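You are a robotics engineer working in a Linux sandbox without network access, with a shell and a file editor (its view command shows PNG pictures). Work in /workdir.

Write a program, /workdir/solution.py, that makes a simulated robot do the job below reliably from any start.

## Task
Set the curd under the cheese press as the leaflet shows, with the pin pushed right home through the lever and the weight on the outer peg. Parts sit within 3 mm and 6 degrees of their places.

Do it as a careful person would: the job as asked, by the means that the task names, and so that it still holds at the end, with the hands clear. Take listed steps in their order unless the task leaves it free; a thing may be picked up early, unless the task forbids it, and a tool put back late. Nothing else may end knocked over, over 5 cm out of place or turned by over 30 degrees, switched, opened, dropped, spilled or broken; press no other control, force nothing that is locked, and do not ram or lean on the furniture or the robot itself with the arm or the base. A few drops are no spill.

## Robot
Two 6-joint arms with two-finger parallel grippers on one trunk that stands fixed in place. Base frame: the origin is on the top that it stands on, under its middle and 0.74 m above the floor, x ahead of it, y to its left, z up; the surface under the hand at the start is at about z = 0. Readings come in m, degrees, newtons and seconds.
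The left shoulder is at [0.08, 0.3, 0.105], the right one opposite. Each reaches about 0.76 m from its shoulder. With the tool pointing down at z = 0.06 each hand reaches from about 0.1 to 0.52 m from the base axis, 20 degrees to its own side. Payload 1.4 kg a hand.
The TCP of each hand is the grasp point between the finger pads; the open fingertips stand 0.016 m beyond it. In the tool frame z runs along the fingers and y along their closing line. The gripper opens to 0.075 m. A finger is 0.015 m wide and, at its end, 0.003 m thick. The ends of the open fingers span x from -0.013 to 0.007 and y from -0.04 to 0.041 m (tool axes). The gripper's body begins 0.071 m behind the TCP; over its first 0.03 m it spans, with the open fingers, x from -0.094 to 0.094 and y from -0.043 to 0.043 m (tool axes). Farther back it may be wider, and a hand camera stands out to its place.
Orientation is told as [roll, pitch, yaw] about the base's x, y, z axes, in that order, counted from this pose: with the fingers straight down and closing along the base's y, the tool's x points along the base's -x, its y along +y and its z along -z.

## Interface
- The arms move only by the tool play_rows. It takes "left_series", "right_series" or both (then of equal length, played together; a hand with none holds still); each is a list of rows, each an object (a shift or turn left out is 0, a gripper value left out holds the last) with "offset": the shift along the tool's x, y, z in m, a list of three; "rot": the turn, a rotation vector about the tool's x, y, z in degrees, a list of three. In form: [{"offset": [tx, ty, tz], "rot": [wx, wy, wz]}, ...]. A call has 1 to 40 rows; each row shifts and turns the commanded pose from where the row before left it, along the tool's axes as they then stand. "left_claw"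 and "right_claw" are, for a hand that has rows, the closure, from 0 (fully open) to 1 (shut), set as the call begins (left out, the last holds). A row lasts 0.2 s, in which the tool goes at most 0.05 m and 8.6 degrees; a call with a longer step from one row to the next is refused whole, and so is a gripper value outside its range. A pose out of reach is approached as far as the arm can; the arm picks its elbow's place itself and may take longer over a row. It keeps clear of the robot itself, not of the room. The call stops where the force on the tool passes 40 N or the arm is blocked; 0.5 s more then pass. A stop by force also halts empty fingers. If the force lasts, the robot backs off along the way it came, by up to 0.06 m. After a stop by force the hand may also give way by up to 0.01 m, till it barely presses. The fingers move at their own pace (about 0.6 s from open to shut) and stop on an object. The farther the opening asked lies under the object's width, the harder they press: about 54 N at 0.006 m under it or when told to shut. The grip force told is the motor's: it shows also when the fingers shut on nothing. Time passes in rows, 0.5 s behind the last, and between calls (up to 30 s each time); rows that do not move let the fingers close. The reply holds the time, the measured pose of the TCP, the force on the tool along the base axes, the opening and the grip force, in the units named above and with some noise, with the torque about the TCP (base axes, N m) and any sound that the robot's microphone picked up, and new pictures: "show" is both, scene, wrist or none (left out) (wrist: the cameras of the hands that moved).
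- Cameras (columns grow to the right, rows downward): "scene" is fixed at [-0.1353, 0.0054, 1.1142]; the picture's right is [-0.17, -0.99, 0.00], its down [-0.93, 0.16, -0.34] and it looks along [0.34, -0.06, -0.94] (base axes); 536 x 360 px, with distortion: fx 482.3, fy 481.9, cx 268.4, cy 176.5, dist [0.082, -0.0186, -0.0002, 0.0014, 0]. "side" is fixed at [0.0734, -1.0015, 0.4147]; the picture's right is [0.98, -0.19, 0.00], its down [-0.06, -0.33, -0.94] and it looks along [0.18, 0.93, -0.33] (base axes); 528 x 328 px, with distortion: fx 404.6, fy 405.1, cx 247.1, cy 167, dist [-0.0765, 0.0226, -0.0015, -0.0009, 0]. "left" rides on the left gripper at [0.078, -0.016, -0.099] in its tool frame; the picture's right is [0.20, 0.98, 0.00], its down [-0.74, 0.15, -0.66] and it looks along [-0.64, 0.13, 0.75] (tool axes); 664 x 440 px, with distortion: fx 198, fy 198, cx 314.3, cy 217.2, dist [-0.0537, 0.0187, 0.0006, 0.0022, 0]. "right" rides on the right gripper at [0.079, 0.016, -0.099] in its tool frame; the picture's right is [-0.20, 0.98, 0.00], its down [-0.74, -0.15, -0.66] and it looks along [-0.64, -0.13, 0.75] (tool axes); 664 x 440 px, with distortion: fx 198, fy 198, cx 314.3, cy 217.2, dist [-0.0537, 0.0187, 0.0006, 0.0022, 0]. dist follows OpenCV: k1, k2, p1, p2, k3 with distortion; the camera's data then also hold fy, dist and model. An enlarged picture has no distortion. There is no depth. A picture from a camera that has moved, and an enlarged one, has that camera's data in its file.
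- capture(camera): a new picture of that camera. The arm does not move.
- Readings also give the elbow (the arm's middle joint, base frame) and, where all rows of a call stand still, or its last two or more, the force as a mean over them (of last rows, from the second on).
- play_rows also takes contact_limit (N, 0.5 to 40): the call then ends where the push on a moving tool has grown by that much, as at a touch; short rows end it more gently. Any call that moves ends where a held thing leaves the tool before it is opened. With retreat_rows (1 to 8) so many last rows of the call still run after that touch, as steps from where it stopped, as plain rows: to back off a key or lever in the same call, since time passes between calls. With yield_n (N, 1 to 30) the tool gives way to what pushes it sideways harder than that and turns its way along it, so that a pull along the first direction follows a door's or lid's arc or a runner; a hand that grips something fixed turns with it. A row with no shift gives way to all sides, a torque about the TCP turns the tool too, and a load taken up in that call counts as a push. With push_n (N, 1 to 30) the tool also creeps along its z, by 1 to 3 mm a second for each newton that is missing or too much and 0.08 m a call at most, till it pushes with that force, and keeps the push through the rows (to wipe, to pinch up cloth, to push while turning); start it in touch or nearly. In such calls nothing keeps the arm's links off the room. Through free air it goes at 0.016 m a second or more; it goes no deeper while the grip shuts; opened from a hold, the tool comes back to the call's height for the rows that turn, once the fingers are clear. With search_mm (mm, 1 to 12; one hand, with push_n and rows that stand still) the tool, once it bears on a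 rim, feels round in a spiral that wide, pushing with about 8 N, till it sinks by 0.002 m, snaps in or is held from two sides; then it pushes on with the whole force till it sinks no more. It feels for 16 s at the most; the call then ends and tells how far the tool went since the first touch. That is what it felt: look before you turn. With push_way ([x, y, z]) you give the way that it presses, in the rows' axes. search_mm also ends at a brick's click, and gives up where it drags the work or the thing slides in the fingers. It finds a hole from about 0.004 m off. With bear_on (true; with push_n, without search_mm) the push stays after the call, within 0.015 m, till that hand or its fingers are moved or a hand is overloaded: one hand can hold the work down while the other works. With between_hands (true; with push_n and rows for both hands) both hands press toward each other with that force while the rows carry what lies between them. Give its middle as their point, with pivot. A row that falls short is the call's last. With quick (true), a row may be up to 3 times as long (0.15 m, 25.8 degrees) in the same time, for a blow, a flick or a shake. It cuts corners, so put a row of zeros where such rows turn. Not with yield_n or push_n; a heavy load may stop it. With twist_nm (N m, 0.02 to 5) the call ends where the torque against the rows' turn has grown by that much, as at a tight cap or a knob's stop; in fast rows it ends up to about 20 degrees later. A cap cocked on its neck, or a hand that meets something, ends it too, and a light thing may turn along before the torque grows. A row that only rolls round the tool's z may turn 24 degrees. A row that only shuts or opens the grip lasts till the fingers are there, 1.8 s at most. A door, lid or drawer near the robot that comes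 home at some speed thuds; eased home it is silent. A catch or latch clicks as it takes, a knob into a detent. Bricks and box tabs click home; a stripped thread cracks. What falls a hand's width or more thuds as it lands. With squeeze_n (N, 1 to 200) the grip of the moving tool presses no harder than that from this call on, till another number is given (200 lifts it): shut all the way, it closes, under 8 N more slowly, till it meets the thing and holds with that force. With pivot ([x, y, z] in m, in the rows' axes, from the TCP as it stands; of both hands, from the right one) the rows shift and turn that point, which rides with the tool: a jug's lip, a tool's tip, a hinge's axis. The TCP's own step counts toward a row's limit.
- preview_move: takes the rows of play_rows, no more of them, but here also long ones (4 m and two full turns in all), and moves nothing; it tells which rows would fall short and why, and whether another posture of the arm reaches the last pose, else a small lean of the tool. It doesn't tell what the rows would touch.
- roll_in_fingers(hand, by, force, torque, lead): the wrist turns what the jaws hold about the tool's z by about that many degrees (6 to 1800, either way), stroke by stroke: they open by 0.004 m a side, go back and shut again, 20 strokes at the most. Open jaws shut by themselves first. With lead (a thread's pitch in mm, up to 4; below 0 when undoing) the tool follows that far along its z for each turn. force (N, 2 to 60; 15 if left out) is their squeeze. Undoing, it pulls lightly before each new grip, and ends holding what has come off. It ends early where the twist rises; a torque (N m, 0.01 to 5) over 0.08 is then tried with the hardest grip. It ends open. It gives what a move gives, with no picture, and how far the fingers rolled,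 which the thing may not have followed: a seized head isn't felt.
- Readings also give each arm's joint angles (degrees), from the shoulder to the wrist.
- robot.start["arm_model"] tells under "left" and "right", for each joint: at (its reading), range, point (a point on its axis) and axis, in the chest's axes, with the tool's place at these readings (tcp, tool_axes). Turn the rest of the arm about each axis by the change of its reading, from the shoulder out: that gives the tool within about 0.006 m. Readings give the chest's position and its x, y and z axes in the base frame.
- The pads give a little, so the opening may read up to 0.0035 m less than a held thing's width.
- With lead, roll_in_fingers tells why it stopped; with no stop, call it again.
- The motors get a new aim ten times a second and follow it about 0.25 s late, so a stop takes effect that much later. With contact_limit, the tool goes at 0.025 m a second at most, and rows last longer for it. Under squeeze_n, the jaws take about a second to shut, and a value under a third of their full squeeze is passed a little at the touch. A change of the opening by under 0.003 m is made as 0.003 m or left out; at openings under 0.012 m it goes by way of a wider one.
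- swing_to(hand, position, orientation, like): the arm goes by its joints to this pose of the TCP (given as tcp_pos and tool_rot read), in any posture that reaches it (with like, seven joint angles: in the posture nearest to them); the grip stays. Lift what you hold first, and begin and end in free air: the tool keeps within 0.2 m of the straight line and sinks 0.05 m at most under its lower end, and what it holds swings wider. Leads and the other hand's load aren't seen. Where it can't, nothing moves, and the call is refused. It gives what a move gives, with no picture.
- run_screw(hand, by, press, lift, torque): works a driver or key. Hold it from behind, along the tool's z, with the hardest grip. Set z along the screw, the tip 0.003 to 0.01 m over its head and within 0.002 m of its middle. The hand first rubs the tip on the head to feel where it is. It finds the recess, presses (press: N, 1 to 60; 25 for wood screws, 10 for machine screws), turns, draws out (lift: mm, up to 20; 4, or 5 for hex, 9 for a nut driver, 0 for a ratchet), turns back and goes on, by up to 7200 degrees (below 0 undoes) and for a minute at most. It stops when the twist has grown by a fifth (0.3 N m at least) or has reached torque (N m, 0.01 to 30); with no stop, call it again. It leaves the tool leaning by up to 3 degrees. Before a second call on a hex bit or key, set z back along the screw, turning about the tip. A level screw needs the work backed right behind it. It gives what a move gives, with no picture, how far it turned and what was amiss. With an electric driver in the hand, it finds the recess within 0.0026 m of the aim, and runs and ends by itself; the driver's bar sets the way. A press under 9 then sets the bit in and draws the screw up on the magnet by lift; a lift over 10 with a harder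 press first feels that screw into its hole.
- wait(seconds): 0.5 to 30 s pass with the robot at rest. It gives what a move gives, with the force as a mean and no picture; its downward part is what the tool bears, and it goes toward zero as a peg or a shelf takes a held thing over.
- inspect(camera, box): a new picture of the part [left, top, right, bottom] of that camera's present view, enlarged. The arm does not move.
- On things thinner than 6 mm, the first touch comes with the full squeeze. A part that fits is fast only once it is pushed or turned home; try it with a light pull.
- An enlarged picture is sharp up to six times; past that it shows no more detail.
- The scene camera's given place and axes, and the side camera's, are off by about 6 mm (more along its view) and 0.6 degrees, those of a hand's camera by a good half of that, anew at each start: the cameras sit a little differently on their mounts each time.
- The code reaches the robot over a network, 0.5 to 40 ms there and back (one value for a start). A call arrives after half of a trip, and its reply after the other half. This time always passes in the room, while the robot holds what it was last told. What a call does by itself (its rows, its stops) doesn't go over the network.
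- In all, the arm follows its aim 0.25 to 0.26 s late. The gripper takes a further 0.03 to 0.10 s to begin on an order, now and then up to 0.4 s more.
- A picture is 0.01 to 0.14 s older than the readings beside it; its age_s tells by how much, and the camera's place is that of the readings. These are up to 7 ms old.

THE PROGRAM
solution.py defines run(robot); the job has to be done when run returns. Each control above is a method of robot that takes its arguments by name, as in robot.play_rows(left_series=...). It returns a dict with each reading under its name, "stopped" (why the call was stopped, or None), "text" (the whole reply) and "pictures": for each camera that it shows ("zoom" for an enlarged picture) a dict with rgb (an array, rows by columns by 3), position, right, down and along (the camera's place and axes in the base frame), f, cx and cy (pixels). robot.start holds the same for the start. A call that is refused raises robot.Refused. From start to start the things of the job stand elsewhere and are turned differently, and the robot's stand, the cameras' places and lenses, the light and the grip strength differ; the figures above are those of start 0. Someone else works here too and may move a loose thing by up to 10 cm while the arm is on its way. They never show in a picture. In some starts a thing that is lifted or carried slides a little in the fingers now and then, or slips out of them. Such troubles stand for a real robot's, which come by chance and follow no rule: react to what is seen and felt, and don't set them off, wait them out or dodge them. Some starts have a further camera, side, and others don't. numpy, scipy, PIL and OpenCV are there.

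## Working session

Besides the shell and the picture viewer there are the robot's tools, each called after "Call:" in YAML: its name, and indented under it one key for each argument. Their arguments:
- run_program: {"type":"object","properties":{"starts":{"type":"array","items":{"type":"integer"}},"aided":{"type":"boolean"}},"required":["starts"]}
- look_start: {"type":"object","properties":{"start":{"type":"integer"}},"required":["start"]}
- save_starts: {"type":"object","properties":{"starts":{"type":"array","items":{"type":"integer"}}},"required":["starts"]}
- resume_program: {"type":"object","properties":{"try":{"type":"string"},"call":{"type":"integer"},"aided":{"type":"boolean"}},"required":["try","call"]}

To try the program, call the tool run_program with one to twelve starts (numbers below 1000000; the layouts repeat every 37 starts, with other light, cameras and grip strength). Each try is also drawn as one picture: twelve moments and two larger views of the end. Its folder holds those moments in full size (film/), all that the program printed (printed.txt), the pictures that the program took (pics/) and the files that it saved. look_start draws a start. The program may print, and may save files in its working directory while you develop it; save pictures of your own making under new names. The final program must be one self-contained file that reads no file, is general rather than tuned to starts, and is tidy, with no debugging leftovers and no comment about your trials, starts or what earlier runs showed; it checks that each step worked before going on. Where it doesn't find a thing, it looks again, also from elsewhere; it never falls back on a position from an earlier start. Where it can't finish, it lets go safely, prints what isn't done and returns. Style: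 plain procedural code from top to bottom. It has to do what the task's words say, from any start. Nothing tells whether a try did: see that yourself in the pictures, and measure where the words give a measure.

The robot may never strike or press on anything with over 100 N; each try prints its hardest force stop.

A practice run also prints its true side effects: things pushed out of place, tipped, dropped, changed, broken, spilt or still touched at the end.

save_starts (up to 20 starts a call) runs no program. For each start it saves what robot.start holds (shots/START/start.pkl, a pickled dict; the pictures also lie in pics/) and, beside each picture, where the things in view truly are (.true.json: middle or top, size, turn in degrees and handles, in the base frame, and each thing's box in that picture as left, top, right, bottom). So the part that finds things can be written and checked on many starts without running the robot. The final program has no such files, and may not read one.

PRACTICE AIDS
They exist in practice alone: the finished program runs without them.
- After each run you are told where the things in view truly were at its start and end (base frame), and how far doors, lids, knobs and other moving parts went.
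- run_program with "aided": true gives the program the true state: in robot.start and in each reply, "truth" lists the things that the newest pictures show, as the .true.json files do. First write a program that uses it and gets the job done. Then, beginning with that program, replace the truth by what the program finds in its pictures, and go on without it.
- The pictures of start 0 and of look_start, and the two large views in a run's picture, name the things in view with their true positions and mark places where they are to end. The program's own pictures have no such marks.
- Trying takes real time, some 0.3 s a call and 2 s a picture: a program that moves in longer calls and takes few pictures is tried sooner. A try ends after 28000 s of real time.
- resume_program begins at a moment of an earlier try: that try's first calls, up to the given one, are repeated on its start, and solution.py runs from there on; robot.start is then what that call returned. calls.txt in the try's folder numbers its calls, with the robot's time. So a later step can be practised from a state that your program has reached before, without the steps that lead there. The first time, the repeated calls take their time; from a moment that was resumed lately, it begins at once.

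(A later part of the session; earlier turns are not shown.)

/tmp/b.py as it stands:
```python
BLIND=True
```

```bash
cd /workdir; sed -n 1500,1960p solution.py
```

```text
ALIKE_AT_BOTH_ENDS = ("mould", "weight")


def check_ends(cell, arm, name, view):
    """Make sure that a part whose outline is the same at both ends is not taken for the wrong way round."""
    frame, middle, others = cell["things"][name], BODIES[name]["middle"], visible_others(cell, arm, name)
    other_way = frame @ shift(middle) @ DOWN @ shift(-middle)
    if name == "mould":
        wrong = on_side(frame) and chamfer_shown(view, frame) < -0.15
    else:
        wrong = label_shown(view, other_way, others) > label_shown(view, frame, others) + (0.004 if on_side(frame) else 0.012)
    if wrong:
        cell["things"][name] = tidy_pose(name, other_way)
        raise Trouble(f"the {name} lies the other way round")


def note_empty(cell, name):
    """Remember that a part is not where it was thought to be."""
    cell["empty"].setdefault(name, []).append((cell["things"][name] @ BODIES[name]["solids"][0]["at"])[:3, 3])


def forget(cell, name):
    cell["lost at"] = middle_of(name, cell["things"].pop(name)) * (1, 1, 0)


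def look_again(cell, arm, name):
    """Update a loose part's pose with the hand's camera, looking round about if it has been moved. Tells if it was still there."""
    frame, enough = cell["things"][name], credible(cell, name)
    middle = middle_of(name, frame)
    view = hand_view(cell, arm, surroundings(name, frame, 0.02))
    worth, found, _ = refit(view, name, frame, visible_others(cell, arm, name))
    rival, elsewhere = 0, None
    if worth < BEYOND_DOUBT:
        rival, elsewhere = search_near(cell, arm, name, middle * (1, 1, 0), 0.1 + BODIES[name]["size"])
    close_by = rival > enough and np.linalg.norm(middle_of(name, elsewhere) - middle) < 0.03
    if worth < enough and not close_by:
        note_empty(cell, name)
        if rival < credible(cell, name):
            forget(cell, name)
            raise Trouble(f"the {name} is not where it was")
    there = worth >= enough and (rival < worth + 0.05 or (rival < SURE and not close_by))
    cell["things"][name], cell["sure"] = tidy_pose(name, found if there else elsewhere), worth > SURE
    if there and cell["sure"] and name in ALIKE_AT_BOTH_ENDS:
        check_ends(cell, arm, name, view)
    return there


def look_around(cell, name):
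    """Search for a part with the hands' cameras, beginning where the scene camera does not see the table."""
    places = np.pad(within_reach(work_places(cell, 0.02)), ((0, 0), (0, 1)), constant_values=0.015)
    hiders = robot_solids(cell) + thing_solids(cell)
    view = make_view(cell["robot"].start["pictures"]["scene"], cell["scene"], [])
    wanted = np.where(in_sight(cell["scene"][:3, 3], places, hiders) & in_picture(view, pixels(view, places)), 1.0, 5.0)
    wanted *= np.min([distance_to(solid, places) for solid in hiders], axis=0) > 0
    wanted *= 1 + 20 * np.exp(-(np.linalg.norm(places - cell["lost at"], axis=1) / 0.15) ** 2)
    near = np.linalg.norm(places[::3, None] - places, axis=2) < 0.15
    found = 0, None
    for _ in range(20):
        best = (near @ wanted).argmax()
        point = places[3 * best] * (1, 1, 0)
        arm = min(ready_arms(cell), key=lambda arm: abs(np.linalg.norm(point - SHOULDER[arm["hand"]]) - 0.33))
        make_way(cell, arm)
        options = lookouts(cell, arm, point, 0.22, 0.38)
        wanted[near[best]] *= 0.3
        if len(options):
            travel(cell, arm, options[0])
            found = max(found, search_near(cell, arm, name, point, 0.17), key=lambda find: find[0])
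            if found[0] > credible(cell, name):
                break
            wanted[near[best] & in_sight((tool_pose(arm) @ camera_mount(arm))[:3, 3], places, thing_solids(cell) + TRUNK)] *= 0.1
    if found[0] < credible(cell, name):  # with nothing better in sight, doubtful finds get another chance
        cell["empty"][name] = []
    if found[0] < FOUND:
        raise Trouble(f"the {name} is nowhere to be seen")
    cell["things"][name] = tidy_pose(name, found[1])


def fit_held(view, shape, start, pads, others, doubt):
    """Fit a held part, which can slide and swing about the pads. Gives how well it fits, and its pose."""
    frame, _, share = fit_pose(shape, start, view, others, (start, spread_at(start, pads, doubt)), (3, 2, 1.5, 1, 0.7, 0.5))
    colours, shown = colour_match(view, shape, frame, others)
    return share * min(1, 0.5 + colours) * min(1, 0.4 + 1.5 * shown), frame


def measure_grip(cell, arm):
    """Find how the held part sits in the fingers, where it may have slid or swung. Tells if it was made out."""
    name, tool = arm["held"], tool_pose(arm)
    if not holding(arm):
        raise Trouble(f"the {name} is no longer held as it should be")
    if by_corners(name, arm["width"]) and arm["gap"] < 22.3 * MM:  # it has rolled flat between the pads
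        arm.update(grip=arm["grip"] @ turn(0, -np.arctan(arm["grip"][1, 1] / arm["grip"][1, 2])), width=22 * MM)
    shape, guess, others = BODIES[name], tool @ arm["grip"], thing_solids(cell)
    if name == "curd":
        shape = squeezed_curd(arm["grip"][1, :3], (arm["gap"] + 0.8 * MM) / arm["width"])
    pads, loose = tool @ PADS, by_peg(name, arm["width"])
    about = np.array([3 if arm["width"] < 10 * MM else 1, 4, 3 if loose else 1])
    doubt = spread(np.array([3, 1.5, 3]) * MM, about * DEG, tool[:3, :3])
    view = hand_view(cell, arm, surroundings(name, guess, 0.01))
    if loose:
        guess = fit_pose(shape, guess, view, others, (guess, spread_at(guess, pads, doubt)), (12, 8, 6, 4))[0]
    worth, frame = fit_held(view, shape, guess, pads, others, doubt)
    for slide, swings, lead in ((0.01, [0], 0.05), (0.03, span(80, 20), 0.15)):
        if worth > 0.75:
            break
        if slide > 0.01:
            view = hand_view(cell, arm, surroundings(name, guess, slide))
            worth = fit_held(view, shape, frame, pads, others, doubt / 25)[0]
        slips = grid(span(slide, 0.002), [0], span(slide, 0.002), [0], span(11 * DEG, 1.5 * MM / shape["size"]), [0])
        rivals = []
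        for swing in swings:
            seed = pads @ turn(1, swing * DEG) @ inverse(pads) @ guess
            frames = pads @ twist(slips) @ inverse(pads) @ seed
            scores = scan(view, shape, seed, frames, others, 1.2 * MM) - np.linalg.norm(slips * (3, 0, 3, 0, 0.2, 0), axis=1)
            rivals.append(fit_held(view, shape, frames[scores.argmax()], pads, others, doubt))
        rival = max(rivals, key=lambda fit: fit[0])
        if rival[0] > worth + lead:
            worth, frame = rival
    if worth > 0.35:
        arm["grip"] = inverse(tool) @ frame
    return worth > 0.35


def press_offset(cell, arm):
    """How the press appears displaced to this arm as it now stands, and the covariance of that."""
    press = cell["things"]["press"]
    view = hand_view(cell, arm, surroundings("press", press, 0.005))
    seen, told, _ = sight_press(cell, arm, view, False)
    doubt = np.linalg.inv(told + np.linalg.inv(camera_spread(view, press, 1.2 * MM, 0.3 * DEG)))
    return seen @ inverse(press), doubt + camera_spread(view, press, 0.2 * MM, 0.05 * DEG)


def view_on_press(cell, arm, name, offset):
    """A close view of a thing on the press, its expected pose in that view, and what may hide it."""
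    frame = offset @ cell["things"][name]
    view = hand_view(cell, arm, surroundings(name, frame, 0.012))
    others = placed(thing_solids(cell, [name]), offset) + visible_others(dict(cell, things={}), arm, name)
    return view, frame, others


def sight_host(cell, arm, name, offset, doubt):
    """Where a thing that is to take the next part appears to this arm, given how the press appears to it."""
    if name == "press":
        return offset @ cell["things"][name]
    view, frame, others = view_on_press(cell, arm, name, offset)
    along, about = ((0.6, 0.6, 0.5), (0.4, 0.25, 1.5)) if name == "lever" else ((0.7, 0.7, 0.3), 0.3)
    doubt = spread_at(frame, cell["things"]["press"], doubt) + spread(np.array(along) * MM, np.array(about) * DEG, frame[:3, :3])
    shape, reaches = BODIES[name], (3, 2, 1.5, 1, 0.7)
    found, _, share = fit_pose(shape, frame, view, others, (frame, doubt), (6, 5, 4) * (name == "lever") + reaches)
    if name == "lever":  # it may have swung in the fork
        frames = frame @ twist(np.pad(grid(span(2, 0.25), span(4, 0.25)) * DEG, ((0, 0), (4, 0))))
        start = frames[scan(view, shape, frame, frames, others, 1.5 * MM).argmax()]
        rival, _, rival_share = fit_pose(shape, start, view, others, (start, doubt), reaches)
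        if rival_share > share + 0.1:
            found, share = rival, rival_share
    if share < 0.3 and colour_match(view, shape, found, others)[1] > 0.2:
        cell["upset"] = True
        raise Trouble(f"the {name} is no longer in its place")
    # The play in the stack's joints is used to keep it over the middle of the press.
    inward = ((offset @ cell["things"]["press"])[:3, 3] - found[:3, 3]) * (1, 1, 0) * (name != "lever")
    return shift(unit(inward) * min(np.linalg.norm(inward), 0.7 * MM)) @ found


def fit_in_mould(view, seat, others):
    """Fit the curd within the little play that the mould leaves it. Gives its pose and the share of its edges found."""
    shape, frames = BODIES["curd"], shift(grid(span(2 * MM, MM), span(2 * MM, MM), [0])) @ seat
    starts = frames[np.argsort(-scan(view, shape, seat, frames, others, 0.5 * MM))[:3]]
    fits = [fit_pose(shape, start, view, others, (start, spread(MM, DEG)), (2, 1.5, 1, 0.7)) for start in starts]
    return max(fits, key=lambda fit: fit[2])[::2]


def sight_placed(cell, arm, name):
    """Update the pose of a part that should be in its seat, or forget it if it does not show there. The pin may stand far out."""
    offset, seat = press_offset(cell, arm)[0], seat_of(cell, name)
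    for standing_out in (0, 0.016, 0.032) if name == "pin" else (0,):
        cell["things"][name] = shift(standing_out * way_out(name, seat)) @ seat
        view, frame, others = view_on_press(cell, arm, name, offset)
        if name == "curd":
            found, share = fit_in_mould(view, frame, others)
            shows = share > 0.5
        else:
            _, found, share = refit(view, name, frame, others)
            shows = share > 0.5 and colour_match(view, BODIES[name], found, others)[0] > 0.25
        if shows:
            cell["things"][name] = inverse(offset) @ found
            return
    del cell["things"][name]


# ---------------------------------------------------------------- the parts, and how to hold them

def hold(merit, width, point, depth, ways=np.eye(4)):
    """Grips (tool poses in a part's frame) that close on a point of it, so far up the fingers, with any lean. In mm."""
    pad = np.array([1.25 - depth / 2, 0, 16 - depth]) * MM
    grips = (shift(np.array(point) * MM) @ ways).reshape(-1, 1, 4, 4) @ turn(1, np.arange(0, 360, 10) * DEG) @ shift(-pad)
    return [(grip, width * MM, merit) for grip in grips.reshape(-1, 4, 4)]


def part(host, seat, entry, squeeze, mass, *holds):
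    """A part goes into its seat on the host over the last stretch (entry, in mm) of its way there."""
    return dict(host=host, seat=seat, entry=entry * MM, squeeze=squeeze, mass=mass, holds=[np.array(c) for c in zip(*sum(holds, []))])


BY_ENDS = turn(0, 90 * DEG)
EITHER_WAY = turn(2, np.radians([0, 180]))
PARTS = {
    "dish": part("press", shift(20 * MM * Z), 6, 30, 0.1, hold(0, 3.5, (0, 48.7, 15), 7), hold(0, 3.5, (0, -48.7, 15), 7)),
    "mould": part("dish", shift(3.7 * MM * Z), 19, 25, 0.1, hold(0, 60, (0, 0, 52), 12), hold(-0.15, 60, (0, 0, 59), 7),
                  hold(-1, 3.5, (0, 28.5, 61), 8), hold(-1, 3.5, (0, -28.5, 61), 8)),
    "curd": part("mould", np.eye(4), 70, 4, 0.1, hold(0, 50.4, (0, 0, 41), 6), hold(-2, 48, (0, 0, 24), 4, BY_ENDS)),
    "follower": part("mould", shift(48 * MM * Z), 22, 30, 0.03, hold(0, 24, (0, 0, 29), 7), hold(-0.1, 24, (0, 0, 31), 4),
                     hold(-1.5, 52, (0, 0, 7), 4)),
    "rod": part("follower", shift(22 * MM * Z), 14, 30, 0.08, hold(0, 24, (0, 0, 41), 8), hold(-0.1, 24, (0, 0, 41), 5),
                hold(-0.7, 18, (0, 0, 24), 5), hold(-2, 44, (0, 0, 22), 5, BY_ENDS)),
    "lever": part("press", shift(HINGE), 30, 50, 0.1,
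                  *[hold(worth, 14, (x, 0, 0), 7, EITHER_WAY) for x, worth in ((60, -0.45), (80, -0.2), (100, 0), (120, -0.8))],
                  *[hold(-0.5, 22, (x, 0, 0), 3.5, BY_ENDS @ EITHER_WAY) for x in (45, 65, 120, 132)],
                  *[hold(-2.5, 25.5, (x, 0, 0), depth, turn(0, slant * DEG) @ EITHER_WAY)
                    for x in (65, 120) for slant, depth in ((56, 4.5), (68, 7), (112, 7), (124, 4.5))],
                  *[hold(worth, 8, (x, 0, z), depth, turn(2, 90 * DEG) @ EITHER_WAY)
                    for x, z, depth, worth in ((160, 23, 5, -0.7), (160, 25, 4, -1.4), (210, 23, 5, -2.2), (210, 25, 4, -3))]),
    "pin": part("press", shift(HINGE - 20.7 * MM * Y) @ turn(0, -np.pi / 2), 47, 60, 0.03, hold(0, 20, (0, 0, -12), 7),
                hold(-0.1, 20, (0, 0, -12), 4), hold(-0.7, 8, (0, 0, 12), 4), hold(-2, 67, (0, 0, 13.6), 6, BY_ENDS)),
    "weight": part("lever", shift((PEGS[1], 0, 14 * MM)), 16, 60, 0.5, hold(0, 45, (0, 0, 26), 14), hold(-0.2, 45, (0, 0, 30), 9),
                   hold(-2, 45, (0, 0, 22.5), 12, BY_ENDS)),
}
SPINS = {name: turn(2, np.arange(0, 1 if name == "lever" else 360, 15) * DEG) for name in PARTS}
# The faces by which parts are pushed home, with z along the push, and tool poses at which the shut fingertips meet such a face.
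PUSHED_AT = {"pin": shift(-20 * MM * Z), "lever": shift(230 * MM * X) @ turn(1, -90 * DEG)}
PUSHES = turn(1, span(60, 15) * DEG) @ shift(np.array([-1, 0, -16]) * MM)
HOVER = 12 * MM
# The lever goes in level or, where the hand cannot rise so high, with this share of its way made by rocking on the rod.
ROCKS = np.array([0, 0.4, 0.75])
ROD_TOP = shift((0.102, 0, -0.011))
# How the weight moves as the lever takes its load.
SAG = np.array([0.5 * MM, 0, -4.5 * MM, 0, 1.5 * DEG, 0])


def opening(width):
    return np.where(width < 10 * MM, 14.5 * MM, np.minimum(OPEN, width + 13 * MM))


def holding(arm):
    return 0.6 * arm["width"] < arm["gap"] < arm["width"] + 3.5 * MM


def by_peg(name, widths):
    """Which grips are on a peg of the lever. They bear it only while it is upright, and do not guide it well enough to fit it."""
    return (name == "lever") & (np.asarray(widths) < 10 * MM)


def by_corners(name, widths):
    """Which grips are across the corners of the lever's bar. It may roll in them, so they only serve to lay it elsewhere."""
    return (name == "lever") & (np.asarray(widths) > 24 * MM)


def on_side(frame):
    return frame[2, 2] < 0.7


def stood_up(frame, share=1.0):
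    """The lever's pose once it is rolled upright over its lower edge, or a share of the way there."""
    roll = np.arctan2(frame[2, 1], frame[2, 2])
    lower_edge = shift(np.array([0, -7 * np.sign(roll), -11]) * MM)
    return frame @ lower_edge @ turn(0, -share * roll) @ inverse(lower_edge)


def swung(angle):
    """The tool turned about its closing line through the pads."""
    return PADS @ turn(1, angle) @ inverse(PADS)


def held_grips(arm, swings=(0,)):
    return inverse(arm["grip"]) @ swung(swings), np.full(len(swings), arm["width"])


def seat_of(cell, name):
    return cell["things"][PARTS[name]["host"]] @ PARTS[name]["seat"]


def way_out(name, seat):
    """The direction in which a part leaves its seat."""
    return -seat[:3, 2] if name == "pin" else seat[:3, 2]


def backed_out(name, seat, stretch):
    """The poses that a part may have so far out of its seat."""
    if name == "lever":
        return seat @ shift(stretch * np.outer(1 - ROCKS, Z)) @ ROD_TOP @ turn(1, stretch * ROCKS / 0.087) @ inverse(ROD_TOP)
    return shift(stretch * way_out(name, seat)) @ seat @ SPINS[name]


def seat_error(name, seat, frame):
    """How far a part stands out of its seat, how far it is beside it, and its tilt."""
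    local = inverse(seat) @ frame
    tilt = np.linalg.norm(untwist(local)[3:]) if name == "lever" else np.arccos(min(local[2, 2], 1))
    return (frame[:3, 3] - seat[:3, 3]) @ way_out(name, seat), np.linalg.norm(local[:2, 3]), tilt


def rate_routes(cell, arm, name, routes, able, gaps):
    """How comfortable it is for the arm to pass through each route of tool poses (grips x spins); -inf if it cannot."""
    scores = np.full(able.shape, -np.inf)
    q = joints_for(arm, routes[able])
    room = joint_room(arm, q).min(-1)
    reached = room > -5 * DEG
    able[able] = reached
    if able.any():
        q, room, tools = q[reached], room[reached], routes[able][:, 0]
        other = cell["arms"][HANDS[arm["hand"] == "left"]]
        solids = TRUNK + cell["walls"] + arm_solids(dict(other, q=LEANING_BACK[-1])) + thing_solids(cell, [name])
        frames = true_frames(arm, q.reshape(-1, 6))
        pairs = finger_pair(np.repeat(gaps[able.nonzero()[0]], q.shape[1]))
        own = np.minimum(own_clearance(frames, pairs), own_clearance(frames, PALM_BALLS)) + 8 * MM
        rest = np.min([link_clearance(frames, solids), ball_clearance(frames[-1], PALM_BALLS, solids), own], axis=0)
        fingers, rest = [values.reshape(len(q), -1).min(1) for values in (ball_clearance(frames[-1], pairs, solids, 0.01), rest)]
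        ease = np.minimum(room / (15 * DEG), 1) + np.minimum(fingers / (5 * MM), 1) + np.minimum(rest / 0.025, 1)
        strain = abs(q[:, 0, 4:] * (0.15, 0.08)).sum(1) + 0.3 * abs(np.arccos(-tools[:, 2, 2].clip(-1, 1)) - 20 * DEG)
        strain += 3 * (np.linalg.norm(tools[:, :3, 3] - SHOULDER[arm["hand"]], axis=1) - 0.42).clip(0)
        for shunned, reach, cost in arm["shunned"]:
            strain += np.where(miss(tools, shunned) < reach, cost, 0)
        tight = (room < 4 * DEG) | (fingers < 0.8 * MM) | (rest < 7 * MM)
        scores[able] = np.where((fingers > -1.5 * MM) & (rest > 2 * MM), ease - strain - 2 * tight + 25 * room.clip(None, 0), -np.inf)
    return scores


def on_table_ratings(cell, arm, name, frame, grips, widths):
    """Ratings for taking a part from this pose or setting it down there, and the routes from there outward."""
    tools = frame @ SPINS[name] @ grips[:, None]
    routes = np.stack([tools, shift(0.04 * Z) @ tools, tools @ shift(-0.02 * Z), tools @ shift(-0.06 * Z)], 2)
    if name == "lever" and on_side(frame):
        routes[by_peg(name, widths), 0, 1] = stood_up(frame) @ grips[by_peg(name, widths)]
    slant = abs(tools[..., 2, 1])
    return rate_routes(cell, arm, name, routes, (tools[..., 2, 2] < -0.2) & (slant < 0.55), opening(widths)) - 1.5 * slant, routes


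def bearing(name, spot, widths):
    """Zero for the grips that can carry a part to a spot, else -inf."""
    return np.where(by_peg(name, widths) & (spot is not None and on_side(spot)), -np.inf, 0)


def held_back(name, grips):
    """How far above its seat the curd is let go, as the fingers do not fit into the mould."""
    if name != "curd":
        return np.zeros(len(grips))
    return PARTS[name]["entry"] + 4 * MM - carry(grips, FINGER_BALLS[:, :3])[..., 2].min(1)


def seat_ratings(cell, arm, name, grips, widths):
    """Ratings for putting a part into its seat, and the routes from there outward."""
    seat, entry, short = seat_of(cell, name), PARTS[name]["entry"], held_back(name, grips)
    rocks, retreat = (ROCKS, 0.02) if name == "lever" else (np.zeros(1), 0.045)
    lowest = shift(short[:, None, None] * Z) @ backed_out(name, seat, 3 * MM * (name == "pin")) @ grips[:, None]
    hover = backed_out(name, seat, entry + HOVER) @ grips[:, None]
    routes = np.stack([lowest, lowest @ shift(-retreat / 2 * Z), lowest @ shift(-retreat * Z),
                       shift(0.022 * np.outer(1 - rocks, Z)) @ hover, hover], 2)
    able = (lowest[..., 2, 2] < 0.3) & ((short < 0.75 * entry) & ~by_peg(name, widths) & ~by_corners(name, widths))[:, None]
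    ratings = rate_routes(cell, arm, name, routes, able, opening(widths)) - 0.8 * rocks
    if name in ("rod", "pin"):  # seen end on, the camera cannot tell how it points
        ratings -= 6 * (abs(unit(carry(grips, [MOUNT[arm["hand"]][:3, 3]]))[..., 2]) - 0.75).clip(0)
    return ratings, routes


def usable_holds(name):
    """The grips in which only the fingers' pads meet the part, with their widths and merits."""
    grips, widths, merits = PARTS[name]["holds"]
    solids, lifted = placed(BODIES[name]["solids"], shift(Z)), shift(Z) @ grips
    free = np.min([ball_clearance(lifted @ shift(-back * Z), balls, solids)
                   for back in (0, 0.02) for balls in (PALM_BALLS, finger_pair(opening(widths)))], axis=0) > 1.5 * MM
    near_lens = 0.06 - ball_clearance(lifted, PALM_BALLS[-2:] * (1, 1, 1, 0), solids)
    return grips[free], widths[free], (merits - 25 * near_lens)[free]


def best_agreed(cell, arm, ratings, routes):
    """The index of the best-rated route to which the robot agrees, or None. It becomes the arm's aim."""
    ratings = ratings.copy()
    stand_up(cell, arm)
    for _ in range(40):
        best = np.unravel_index(ratings.argmax(), ratings.shape)
        if ratings[best] == -np.inf:
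            break
        arm["aim"] = routes[best][0]
        if robot_agrees(cell, arm, routes[best][0]) and robot_agrees(cell, arm, routes[best][-1]):
            return best
        arm["shunned"].append((arm["aim"], 16 * MM, np.inf))
        ratings[miss(routes[:, :, 0], arm["aim"]) < 16 * MM] = -np.inf
    return None


def plan_take(cell, arm, name, spot, looks):
    """The best route for taking a part in order to put it into its seat, or down at a spot, and the part's width there.

    With each look at the part, it keeps more to the route that it has.
    """
    grips, widths, merits = usable_holds(name)
    taking, routes = on_table_ratings(cell, arm, name, cell["things"][name], grips, widths)
    putting, _ = seat_ratings(cell, arm, name, grips, widths) if spot is None else on_table_ratings(cell, arm, name, spot, grips, widths)
    ratings = taking + (putting.max(1) + merits + bearing(name, spot, widths))[:, None]
    if looks:
        ratings -= np.minimum(30 * looks * miss(routes[:, :, 0], arm["aim"]), 0.4 + 0.3 * looks)
        ratings -= 0.3 * (widths != arm["width"])[:, None]
    best = best_agreed(cell, arm, ratings, routes)
    if best is None:
        raise Trouble(f"the {name} cannot be taken as planned")
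    return routes[best], widths[best[0]]


def free_spots(cell, name, lies, near):
    """Poses on the table in which a part would lie well clear of everything, roughly in order of their distance from a point."""
    places = cell["dice"].uniform((0.1, -0.45, 0), (0.5, 0.45, 0), (900, 3))
    places = places[np.argsort(np.linalg.norm(places - near, axis=1) + cell["dice"].uniform(0, 0.25, len(places)))]
    frames = shift(places) @ np.array(lies)[cell["dice"].integers(len(lies), size=len(places))]
    skin = carry(frames, BODIES[name]["skin"][::3])
    solids = TRUNK + BASES + cell["walls"] + thing_solids(cell, [name])
    return frames[np.min([distance_to(solid, skin).min(1) for solid in solids], axis=0) > 0.025]


def steady_lies(name):
    return USUAL_LIES[name] if name == "pin" else lying(name, spins=ANY_WAY if name == "lever" else [0])


def side_lies(name, frame):
    """Lies on its side, for a part that is not the right way up."""
    over = turn(0, np.sign(frame[2, 1]) * 85 * DEG) if name == "lever" else turn(1, (83 if name == "rod" else 90) * DEG)
    return lying(name, over, spins=ANY_WAY) if on_side(frame) else []


def choose_move(cell, name, later):
    """The arm that is to take a part, and a spot to set it down at if it is better taken from there to its seat.

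    Later is the cell as it will be at the part's turn.
    """
    grips, widths, merits = usable_holds(name)
    arms, frame = ready_arms(cell), cell["things"][name]

    def taking(state, at):
        return np.array([on_table_ratings(state, arm, name, at, grips, widths)[0].max(1) for arm in arms])

    seating = np.array([seat_ratings(later, arm, name, grips, widths)[0].max(1) for arm in arms]) + merits
    now = taking(cell, frame)
    direct = ((now if later is cell else taking(later, frame)) + seating).max(1)
    best = direct.max() + 1.5 + cell["relays"], arms[(direct - [0.3 * parked(arm) for arm in arms]).argmax()], None
    between = 0.22 * X + np.mean([SHOULDER[arms[ratings.max(1).argmax()]["hand"]] for ratings in (now, seating)], axis=0) * (1, 1, 0)
    righting = seating
    for lies, count, cost in ((steady_lies(name), 90, 0), (side_lies(name, frame), 40, 2)):
        if lies and best[0] < 5 - cost and now.max() > -np.inf:
            onward = righting
            for tried, spot in enumerate(free_spots(later, name, lies, between)[:count]):
                there = taking(later, spot)
                first, second = (now + there + merits + bearing(name, spot, widths)).max(1), (there + onward).max()
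                righting = np.maximum(righting, np.minimum(there + merits - 2, second))
                rating = min(first.max() + 0.5, max(second, -5 - 10 * np.linalg.norm(spot[:3, 3] - between))) - cost
                if rating > best[0]:
                    best = rating, arms[first.argmax()], spot
                if best[0] > 5.5 - 0.04 * tried:
                    break
    return (None, None) if best[0] == -np.inf else best[1:]


# ---------------------------------------------------------------- the steps
```

```bash
cd /workdir; sed -n 1960,2380p solution.py
```

```text
MOST_ATTEMPTS = 14


def approach(cell, arm, name, spot):
    """Bring the open hand close over a part, looking at it on the way. Gives the tool pose for taking it."""
    set_fingers(cell, arm, min(arm["gap"], opening(PARTS[name]["holds"][1][0])))
    if name == "lever" or (name in ALIKE_AT_BOTH_ENDS and on_side(cell["things"][name])):
        for posture in viewpoints(cell, arm, name, cell["things"][name]):
            travel(cell, arm, posture)
            if look_again(cell, arm, name):
                break
    for looks in range(8):
        there = looks > 0 and look_again(cell, arm, name)
        route, arm["width"] = plan_take(cell, arm, name, spot, looks)
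        close = route[0] @ shift(-0.035 * Z)
        if there and miss(tool_pose(arm), close) < 10 * MM:
            set_fingers(cell, arm, opening(arm["width"]))
            settle(cell, arm, close, 0.8 * MM)
            return route[0]
        if there and miss(tool_pose(arm), route[-1]) < 20 * MM:
            set_fingers(cell, arm, opening(arm["width"]))
            settle(cell, arm, close, 2 * MM)
        else:
            travel(cell, arm, posture_for(arm, route[-1]))
            set_fingers(cell, arm, opening(arm["width"]))
    raise Trouble(f"the {name} is never where it is expected")


def roll_upright(cell, arm):
    """Roll the held lever upright while the table bears it. Gives the tool's pose for that."""
    frame = tool_pose(arm) @ arm["grip"]
    for share in np.linspace(0, 1, 7) if on_side(frame) else []:
        glide(cell, arm, shift(1.5 * MM * Z) @ stood_up(frame, share) @ inverse(arm["grip"]), contact_limit=20)
    return stood_up(frame) @ inverse(arm["grip"])


def pin_in_hole(cell, droop):
    height, beside, tilt = seat_error("pin", seat_of(cell, "pin"), cell["things"]["pin"])
    return height < 0.04 and beside < droop and tilt < 15 * DEG


def take(cell, arm, name, spot):
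    make_way(cell, arm)
    tool = approach(cell, arm, name, spot)
    if feel_to(cell, arm, tool, 14, 0.005) < 4 * MM:
        set_fingers(cell, arm, 0, PARTS[name]["squeeze"])
    if not holding(arm):
        set_fingers(cell, arm, opening(arm["width"]))
        withdraw(cell, arm)
        if not cell["sure"]:
            note_empty(cell, name)
            forget(cell, name)
        raise Trouble(f"the fingers did not close on the {name} as they should")
    lift = 0.04 * (way_out(name, seat_of(cell, name)) if name == "pin" and pin_in_hole(cell, 0.014) else Z)
    # The pads draw the part into their plane; within that plane it stays where it lay.
    off_plan = twist(untwist(inverse(tool_pose(arm) @ PADS) @ tool @ PADS) * (1, 0, 1, 0, 1, 0))
    arm.update(held=name, grip=PADS @ off_plan @ inverse(tool @ PADS) @ cell["things"].pop(name), load=PARTS[name]["mass"])
    cell["doubted"], cell["empty"][name] = None, []
    if by_peg(name, arm["width"]):
        tool = roll_upright(cell, arm)
    expect_free(cell, glide(cell, arm, shift(lift) @ tool, 0.008))
    check_grip(cell, arm)


def check_grip(cell, arm):
    if not measure_grip(cell, arm):
        raise Trouble(f"the {arm['held']} is not in the fingers as it should be")


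def least_turn(name, frame, grip, tool):
    """The tool pose that gives a part this pose, but for its spin, with the least turn from the given one."""
    tools = frame @ turn(2, np.arange(0, 0.1 if name == "lever" else 360, 0.25) * DEG) @ grip
    return tools[(tools[:, :3, :3] * tool[:3, :3]).sum((1, 2)).argmax()]


def has_shifted(arm, grip):
    return miss(inverse(arm["grip"]), inverse(grip)) > 12 * MM


def let_go(cell, arm):
    cell["things"][arm["held"]] = tool_pose(arm) @ arm["grip"]
    set_fingers(cell, arm, opening(arm["width"]))
    arm.update(held=None, load=0)
    withdraw(cell, arm)


def carry_to_spot(cell, arm, wanted):
    """Bring the held part over the wanted spot if that can be, else over the best other one.

    Gives that spot, and the angle by which the table will have to swing the part in the fingers.
    """
    name, frame, hanging = arm["held"], tool_pose(arm) @ arm["grip"], DOWN @ arm["grip"]
    options = [] if wanted is None else [(3, wanted)]
    for bonus, lies in ((0, steady_lies(name)), (-3, side_lies(name, hanging)), (-10, lying(name, hanging, spins=ANY_WAY))):
        options += [(bonus, spot) for spot in free_spots(cell, name, lies, frame[:3, 3])[:40]] if lies else []
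    swings = span(30, 15) * DEG
    rated = [on_table_ratings(cell, arm, name, spot, *held_grips(arm, swings)) for _, spot in options]
    ratings, routes = [np.concatenate(column) for column in zip(*rated)]
    bonuses = np.concatenate([bonus - 2 * np.linalg.norm(spot[:3, 3] - frame[:3, 3]) - 12 * abs(swings) for bonus, spot in options])
    best = best_agreed(cell, arm, ratings + bonuses[:, None], routes)
    if best is None:
        raise Trouble(f"there is no place to put the {name} down")
    travel(cell, arm, posture_for(arm, above_table(arm, arm["aim"], 0.035)))
    return options[best[0] // len(swings)][1], swings[best[0] % len(swings)]


def above_table(arm, tool, height):
    return shift((height - carry(tool @ arm["grip"], BODIES[arm["held"]]["skin"])[:, 2].min()) * Z) @ tool


def set_down(cell, arm, spot):
    for _ in range(3):
        grip = arm["grip"]
        spot, swing = carry_to_spot(cell, arm, spot)
        measure_grip(cell, arm)
        if not has_shifted(arm, grip):
            break
    tool = least_turn(arm["held"], spot, inverse(arm["grip"]) @ swung(swing), arm["aim"])
    settle(cell, arm, above_table(arm, tool, 0.012), 1.5 * MM)
    feel_to(cell, arm, shift(-0.5 * MM * Z) @ tool, 8)
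    arm["grip"] = swung(-swing) @ arm["grip"]
    let_go(cell, arm)
    cell["relays"] += 1


def carry_to_seat(cell, arm, name):
    """Bring the held part before its seat, making sure on the way that it has not shifted in the fingers. Gives the way in."""
    for _ in range(4):
        ratings, routes = seat_ratings(cell, arm, name, *held_grips(arm))
        grip, best = arm["grip"], best_agreed(cell, arm, ratings, routes)
        if best is None:
            break
        travel(cell, arm, posture_for(arm, routes[best][-2]))
        check_grip(cell, arm)
        if not has_shifted(arm, grip):
            hover = backed_out(name, seat_of(cell, name), PARTS[name]["entry"] + HOVER)[best[1]]
            expect_free(cell, glide(cell, arm, least_turn(name, hover, inverse(arm["grip"]), arm["aim"])))
            return best[1]
    raise Trouble(f"the {name} cannot be put in as it is held")


def slide_in(cell, arm, name, seat, way, aside):
    """Line the held part up with its seat and slide it in, watching it in the fingers. Tells if it got there; if not, it is drawn back."""
    entry, out, grip = PARTS[name]["entry"], way_out(name, seat), inverse(arm["grip"])
    sight = seat[:3, 3] + entry * out - (tool_pose(arm) @ camera_mount(arm))[:3, 3]
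    seat = shift(aside * (seat[:3, 1] if name == "lever" else unit(sight - out * (sight @ out)))) @ seat
    # The lever comes down clear of the fork's back wall, and is pressed up to that wall at the bottom.
    clear, pressed = [shift(step * seat[:3, 0] * (name == "lever")) @ seat for step in (4 * MM, -2.5 * MM)]
    stops = {"lever": [(clear, entry - 11 * MM)], "pin": [(clear, entry - 18 * MM)]}.get(name, [])
    stops.append((pressed, held_back(name, grip[None])[0]))

    def tool_at(frame, stretch):
        return least_turn(name, backed_out(name, frame, stretch)[way], grip, arm["aim"])

    settle(cell, arm, tool_at(clear, entry + 4 * MM), 0.5 * MM)
    passed, needed = 0, 1 if name == "pin" else len(stops)
    try:
        if name == "lever":  # should its nose bear on a cheek of the fork, a sweep to both sides lets it drop in
            for sweep in (0, 4, -4, 0):
                glide(cell, arm, tool_at(clear @ shift(sweep * MM * Y), entry - 5 * MM), 0.003)
        for frame, stretch in stops:
            if name == "lever" and passed:
                feel_to(cell, arm, tool_at(clear, 3 * MM), 12)
                glide(cell, arm, tool_at(pressed, 3 * MM), 0.002, contact_limit=12)
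            feel_to(cell, arm, tool_at(frame, stretch), 20 if name == "pin" else 12)
            measure_grip(cell, arm)
            height, beside, tilt = seat_error(name, backed_out(name, frame, stretch)[way], tool_pose(arm) @ arm["grip"])
            if not (height < {"curd": 9, "pin": 12}.get(name, 4.5) * MM and beside < 8 * MM and tilt < 8 * DEG):
                break
            passed += 1
    finally:
        if passed < needed:
            glide(cell, arm, tool_at(clear, entry + HOVER), 0.008)
    if name == "pin" and passed == 1:  # held up at the lever, it may be wedged: it is eased straight and left in its hole
        glide(cell, arm, tool_at(*stops[0]), 0.003)
        measure_grip(cell, arm)
    if name == "lever" and passed == 2:  # it is bedded down, so that it does not drop and bounce off the wall when let go
        glide(cell, arm, shift(-3 * MM * Z) @ tool_at(seat @ shift(-MM * X), 0), 0.002, contact_limit=8)
    return passed >= needed


def load_lever(cell, arm, seat):
    """With the weight on its peg, swing the lever into line with the press, and go down with it until it bears the weight."""
    for share in (-0.4, -0.3, 0, 0.5, 1):
        glide(cell, arm, least_turn("weight", seat @ twist(share * SAG), inverse(arm["grip"]), arm["aim"]), 0.002, contact_limit=12)


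def centre_up(cell, arm, offset):
    """Use the play in the stack's joints to bring the held part over the middle of the press."""
    axis = (offset @ cell["things"]["press"])[:3, 3]
    if arm["held"] == "follower":  # it draws the curd along, which has more play
        axis = axis + 0.55 * (axis - middle_of("curd", offset @ cell["things"]["curd"]))
    for _ in range(3):
        aside = (axis - middle_of(arm["held"], tool_pose(arm) @ arm["grip"])) * (1, 1, 0)
        if np.linalg.norm(aside) < 0.7 * MM:
            break
        glide(cell, arm, shift(unit(aside) * min(np.linalg.norm(aside), 2 * MM)) @ tool_pose(arm), 0.001, contact_limit=8)


def put_in(cell, arm, name):
    """Carry the held part to its seat, line it up by sight, slide it in and let go."""
    way, grip = carry_to_seat(cell, arm, name), arm["grip"]
    for aside in (0, 0, 2.5, -2.5, 0, 5, -5):
        offset, doubt = press_offset(cell, arm)
        seat = sight_host(cell, arm, PARTS[name]["host"], offset, doubt) @ PARTS[name]["seat"]
        check_grip(cell, arm)
        if has_shifted(arm, grip):
            way, grip = carry_to_seat(cell, arm, name), arm["grip"]
        elif slide_in(cell, arm, name, seat, way, aside * MM):
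            if name == "weight":
                load_lever(cell, arm, offset @ seat_of(cell, name))
            elif name not in ("lever", "pin"):
                centre_up(cell, arm, offset)
            return let_go(cell, arm)
    cell["upset"] = True
    raise Trouble(f"the {name} does not go in")


def push_home(cell, arm, name, force):
    """With the shut fingertips, push the pin's head up to the post, or the lever up to the fork's back wall."""
    seat = seat_of(cell, name)
    face = seat @ PUSHED_AT[name]
    out, tools = -face[:3, 2], face @ SPINS["pin"] @ PUSHES[:, None]
    back = (cell["things"][name][:3, 3] - seat[:3, 3]) @ out + 0.02
    routes = np.stack([shift(out * step) @ tools for step in (-0.005, back / 2, back)], 2)
    ratings = rate_routes(cell, arm, name, routes, tools[..., 2, 2] < 0.3, np.zeros(len(tools))) - 3 * miss(tools, tool_pose(arm))
    make_way(cell, arm)
    set_fingers(cell, arm, 0)
    best = best_agreed(cell, arm, ratings, routes)
    if best is None:
        raise Trouble(f"the {name} is out of reach for pushing it home")
    travel(cell, arm, posture_for(arm, routes[best][-1]))
    tool = press_offset(cell, arm)[0] @ tools[best]
    settle(cell, arm, shift(out * (back - 0.008)) @ tool, MM)
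    glide(cell, arm, shift(-0.018 * out) @ tool, 0.002, contact_limit=force)
    glide(cell, arm, shift(out * (back + 0.005)) @ tool, 0.008)
    cell["things"][name] = seat


def align_lever(cell):
    """Push the lever up to the fork's back wall, where its hole is in line with the fork's."""
    cell["things"]["lever"] = seat_of(cell, "lever")
    end = (cell["things"]["lever"] @ PUSHED_AT["lever"])[:3, 3]
    push_home(cell, min(ready_arms(cell), key=lambda arm: np.linalg.norm(end - SHOULDER[arm["hand"]])), "lever", 12)


def drive_pin(cell, arm, force):
    """Push the pin right home, first aligning the lever if the pin has not got through it."""
    if seat_error("pin", seat_of(cell, "pin"), cell["things"]["pin"])[0] > 0.02:
        align_lever(cell)
    push_home(cell, arm, "pin", force)


def is_seated(cell, arm, name):
    """Look whether a part sits in its place."""
    sight_placed(cell, arm, name)
    if name not in cell["things"]:
        return False
    height, beside, tilt = seat_error(name, seat_of(cell, name), cell["things"][name])
    highest = height + tilt * (0 if name in ("curd", "pin") else min(BODIES[name]["size"], 0.05))
    centred = beside < (7 if name == "lever" else 4) * MM  # the pin will draw the lever into its place
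    return height > -8 * MM and highest < (1.4 if name == "pin" else 3.5) * MM and centred and tilt < 8 * DEG


def review(cell, arm):
    """Look at the topmost fitted part, from a second side if need be; while it is amiss, take it off the list."""
    while cell["fitted"]:
        name = cell["fitted"][-1]
        seat = seat_of(cell, name)
        for posture in viewpoints(cell, arm, name, seat):
            travel(cell, arm, posture)
            if is_seated(cell, arm, name):
                if name == "lever":  # but for its length, the fork and the rod hold it more closely than one view can tell
                    off_wall = (inverse(seat) @ cell["things"][name])[0, 3]
                    cell["things"][name] = seat @ shift(off_wall * (off_wall > 2 * MM) * X)
                return
        cell["doubted"] = cell["fitted"].pop()
        cell["lost at"] = seat[:3, 3] * (1, 1, 0)


def clear_for_lever(cell):
    """Move the pin or the weight aside if the fitted lever would be in the way of taking it. Tells if one was moved."""
    later = dict(cell, things=dict(cell["things"], lever=seat_of(cell, "lever")),
                 walls=cell["walls"] + placed(BODIES["lever"]["solids"], cell["things"]["lever"]))
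    for name in ("pin", "weight"):
        if name in cell["things"] and cell["relays"] < 3:
            arm, spot = choose_move(cell, name, later)
            if spot is not None:
                take(cell, arm, name, spot)
                set_down(cell, arm, spot)
                return True
    return False


def next_part(cell):
    return next((name for name in PARTS if name not in cell["fitted"]), None)


def next_step(cell):
    """Bring the next part to its seat, or a part to where it can be better taken from."""
    name = next_part(cell)
    if name not in cell["things"]:
        survey(cell)
    if name not in cell["things"]:
        look_around(cell, name)
    if name == "lever" and clear_for_lever(cell):
        return
    if name == "pin" and miss(cell["things"]["lever"], seat_of(cell, "lever")) > MM:
        align_lever(cell)
    if name == "pin" and pin_in_hole(cell, 6 * MM):
        arm = min(ready_arms(cell), key=parked)
        drive_pin(cell, arm, 35)
    else:
        arm, spot = choose_move(cell, name, cell)
        if arm is None:
            forget(cell, name)
            look_around(cell, name)
            raise Trouble(f"the {name} cannot be taken as it lies")
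        take(cell, arm, name, spot)
        if spot is not None:
            return set_down(cell, arm, spot)
        put_in(cell, arm, name)
        if name == "pin":
            drive_pin(cell, arm, 20)
    cell["fitted"].append(name)
    cell["upset"] = True
    review(cell, arm)
    cell["upset"] = False
    if name not in cell["fitted"]:
        raise Trouble(f"the {name} does not sit right")
    cell["relays"] = 0


def recover(cell):
    """After a trouble: empty the hands, and check the press if it may have been disturbed or a lost part may be in its seat."""
    for arm in cell["arms"].values():
        name = arm["held"]
        if name:
            set_fingers(cell, arm, 0, PARTS[name]["squeeze"])
        if name and holding(arm):
            set_down(cell, arm, None)
        elif name:
            arm.update(held=None, load=0)
            cell.update({"upset": True, "lost at": tool_pose(arm)[:3, 3] * (1, 1, 0)})
            if name == next_part(cell) and miss(tool_pose(arm) @ arm["grip"] @ SPINS[name], seat_of(cell, name)).min() < 0.15:
                cell["doubted"] = name
    if cell["doubted"] and cell["doubted"] == next_part(cell) and cell["doubted"] not in cell["things"]:
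        cell["fitted"].append(cell["doubted"])
        cell["upset"] = True
    if cell["upset"] and ready_arms(cell):
        arm = min(ready_arms(cell), key=parked)
        make_way(cell, arm)
        review(cell, arm)
    cell["upset"] = False


def set_up(robot):
    arms = {hand: dict(hand=hand, errors=USUAL_ERRORS, calibrated=False, sightings=[], tones=[], held=None, load=0, aim=None, shunned=[])
            for hand in HANDS}
    cell = {"robot": robot, "arms": arms, "scene": camera_pose(robot.start["pictures"]["scene"]), "dice": np.random.default_rng(0),
            "things": {}, "walls": [], "fitted": [], "last seen": {}, "empty": {}, "lost at": 0.3 * X, "doubted": None,
            "sure": True, "relays": 0, "upset": False}
    note_readings(cell, robot.start)
    for arm in arms.values():
        play_joints(cell, arm, [lift_toward_ready(arm["q"], 1), READY])
    return cell


def get_bearings(cell):
    """Find the things and calibrate the arms, as far as that is not yet done."""
    if "press" not in cell["things"]:
        survey(cell)
    for arm in reversed(cell["arms"].values()):
        if not arm["sightings"]:
            make_way(cell, arm)
            calibrate(cell, arm)


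def note_trouble(cell, trouble):
    """Tell of a trouble, and make the poses that led to it less attractive."""
    print("Trouble:", trouble)
    for arm in cell["arms"].values():
        if arm["aim"] is not None:
            arm["shunned"].append((arm["aim"], 25 * MM, 0.7))
        arm["aim"] = None


def finish(cell):
    """Let go of whatever is still held, as low as it goes, and take the hands clear."""
    for arm in cell["arms"].values():
        try:
            if arm["held"]:
                feel_to(cell, arm, shift(-tool_pose(arm)[2, 3] * Z) @ tool_pose(arm), 14)
                let_go(cell, arm)
            park(cell, arm)
        except (Trouble, ValueError, cell["robot"].Refused) as trouble:
            note_trouble(cell, trouble)


def run(robot):
    cell = set_up(robot)
    attempts = [0] * (len(PARTS) + 1)
    while attempts[len(cell["fitted"])] < MOST_ATTEMPTS + 3:
        attempts[len(cell["fitted"])] += 1
        try:
            recover(cell)
            if next_part(cell) is None or max(attempts) > MOST_ATTEMPTS:
                break
            get_bearings(cell)
            next_step(cell)
        except (Trouble, ValueError, robot.Refused) as trouble:
            note_trouble(cell, trouble)
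    checked = cell["fitted"][:-1] if cell["upset"] else cell["fitted"]
    missing = [name for name in PARTS if name not in checked]
    finish(cell)
    print("Not done: " + ", ".join(missing) if missing else "The curd is under the press.")
```

```bash
cd /workdir; cp solution.py dev/solution077.py; rm -rf dev/src077; cp -r src dev/src077; cat dev/x_lev2.py; cat dev/build.sh; python - <<'E'
import ast,re
src=open('/workdir/solution.py').read()
t=ast.parse(src)
names=[]
for n in t.body:
    if isinstance(n,(ast.FunctionDef,ast.ClassDef)): names.append(n.name)
    elif isinstance(n,ast.Assign):
        for tg in n.targets:
            names+= [x.id for x in ast.walk(tg) if isinstance(x,ast.Name)]
    elif isinstance(n,(ast.Import,ast.ImportFrom)):
        names+=[a.asname or a.name for a in n.names]
loads={x.id for x in ast.walk(t) if isinstance(x,ast.Name) and isinstance(x.ctx,ast.Load)}
print('unused top-level',[n for n in names if n not in loads])
for f in ast.walk(t):
    if isinstance(f,ast.FunctionDef):
        st={x.id for x in ast.walk(f) if isinstance(x,ast.Name) and isinstance(x.ctx,ast.Store)}|{a.arg for a in f.args.args}
        ld={x.id for x in ast.walk(f) if isinstance(x,ast.Name) and isinstance(x.ctx,ast.Load)}
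        u=[s for s in st-ld if s!='_']
        if u: print(f.name,u)
import builtins
alln=set(names)|set(dir(builtins))
for f in t.body:
    if isinstance(f,ast.FunctionDef):
        st={x.id for x in ast.walk(f) if isinstance(x,ast.Name) and isinstance(x.ctx,ast.Store)}|{x.arg for x in ast.walk(f) if isinstance(x,ast.arg)}|{x.name for x in ast.walk(f) if isinstance(x,(ast.FunctionDef,ast.ExceptHandler))}
        ld={x.id for x in ast.walk(f) if isinstance(x,ast.Name) and isinstance(x.ctx,ast.Load)}
        u=ld-st-alln
        if u: print('undefined',f.name,u)
E
```

```text
_let_go, _is_seated = let_go, is_seated
OFF = {"n": 0, "blind": BLIND}
def let_go(cell, arm):
    if arm["held"] == "lever" and tool_pose(arm)[2, 3] > 0.12 and OFF["n"] == 0:
        OFF["n"] = 1
        tool = shift(5.5 * MM * seat_of(cell, "lever")[:3, 0] + MM * Z) @ tool_pose(arm)
        for _ in range(3): glide(cell, arm, tool, 0.002)
        say("FORCED OFF")
    _let_go(cell, arm)
def is_seated(cell, arm, name):
    ok = _is_seated(cell, arm, name)
    if name == "lever" and OFF["blind"] and OFF["n"] == 1:
        OFF["n"] = 2
        return True
    return ok
#!/bin/bash
# build.sh [extra dev file ...]
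cd /workdir; cat src/[a-y]_*.py "$@" > solution.py
unused top-level ['run']
```

View /workdir/runs/077_start309/film.png

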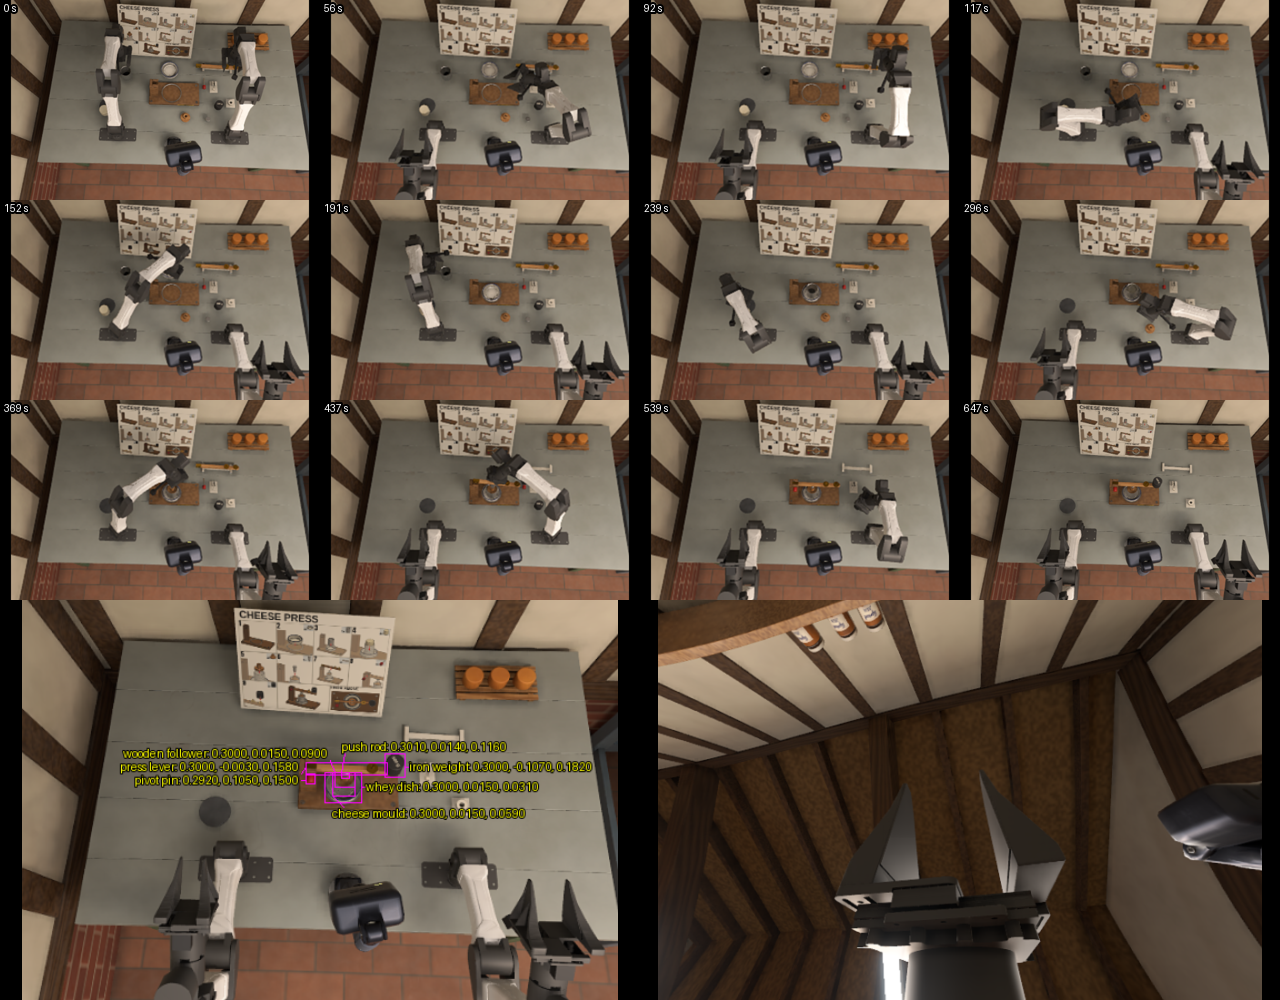

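```bash
cd /workdir; echo "BLIND=False" > /tmp/b.py; dev/build.sh /tmp/b.py dev/x_lev2.py; echo "RESUME='068_start302/cp398*'" >> solution.py; tail -5 solution.py; ls runs/068_start302 | head -30
```

```text
    if name == "lever" and OFF["blind"] and OFF["n"] == 1:
        OFF["n"] = 2
        return True
    return ok
RESUME='068_start302/cp398*'
calls.txt
cp057_dish.pkl
cp098_mould.pkl
cp140_curd.pkl
cp180_follower.pkl
cp222_rod.pkl
cp282_rod.pkl
cp331_rod.pkl
cp370_pin.pkl
cp398_lever.pkl
cp449_pin.pkl
cp498_weight.pkl
film
film.png
log.txt
pics
printed.txt
solution.py
v001_survey.pkl
v002_cal.pkl
v003_cal.pkl
v004_cal.pkl
v005_cal.pkl
v006_cal.pkl
v007_cal.pkl
v008_cal.pkl
v009_cal.pkl
v010_cal.pkl
v011_cal.pkl
v012_cal.pkl
```

Call:
resume_program:
  try: "068_start302"
  call: 398

```text
start 302: the program ran to its end; ended at 1095 s after 157 calls; force stops 0; side effects: none; picture: runs/078_start302/film.png
truly, at the start (base frame, m): whey dish middle [0.449, 0.037, 0.011], turned -89.0 degrees; cheese mould middle [0.13, 0.085, 0.035], turned 124.0 degrees; cheese curd middle [0.357, 0.29, 0.031], turned -113.0 degrees; wooden follower middle [0.128, -0.117, 0.018], turned 20.0 degrees; push rod middle [0.498, -0.229, 0.022], turned 50.0 degrees; press lever middle [0.426, -0.384, 0.035], turned -87.0 degrees; pivot pin middle [0.271, -0.228, 0.01], turned 117.0 degrees; iron weight middle [0.258, -0.461, 0.023], turned -45.0 degrees; curd slate middle [0.377, 0.308, 0.004], turned -119.0 degrees; pin rest middle [0.35, -0.275, 0.014], turned -90.0 degrees; lever rest middle [0.442, -0.398, 0.007], turned -83.0 degrees; rod rest middle [0.255, -0.365, 0.01], turned -90.0 degrees; ripening cheese middle [0.65, -0.415, 0.034], turned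 -90.0 degrees; ripening cheese middle [0.65, -0.49, 0.034], turned -90.0 degrees; ripening slats middle [0.65, -0.49, 0.007], turned -90.0 degrees; leaflet middle [0.643, 0.052, 0.133], turned -88.0 degrees
truly, at the end (base frame, m): whey dish middle [0.3, -0.034, 0.031], turned -57.0 degrees; cheese mould middle [0.3, -0.035, 0.059], turned 109.0 degrees; wooden follower middle [0.3, -0.035, 0.09], turned -10.0 degrees; push rod middle [0.3, -0.035, 0.116], turned 138.0 degrees; press lever middle [0.3, -0.053, 0.158], turned -90.0 degrees; pivot pin middle [0.292, 0.055, 0.15], turned -90.0 degrees; iron weight middle [0.301, -0.156, 0.182], turned 45.0 degrees
The curd is under the press.
```

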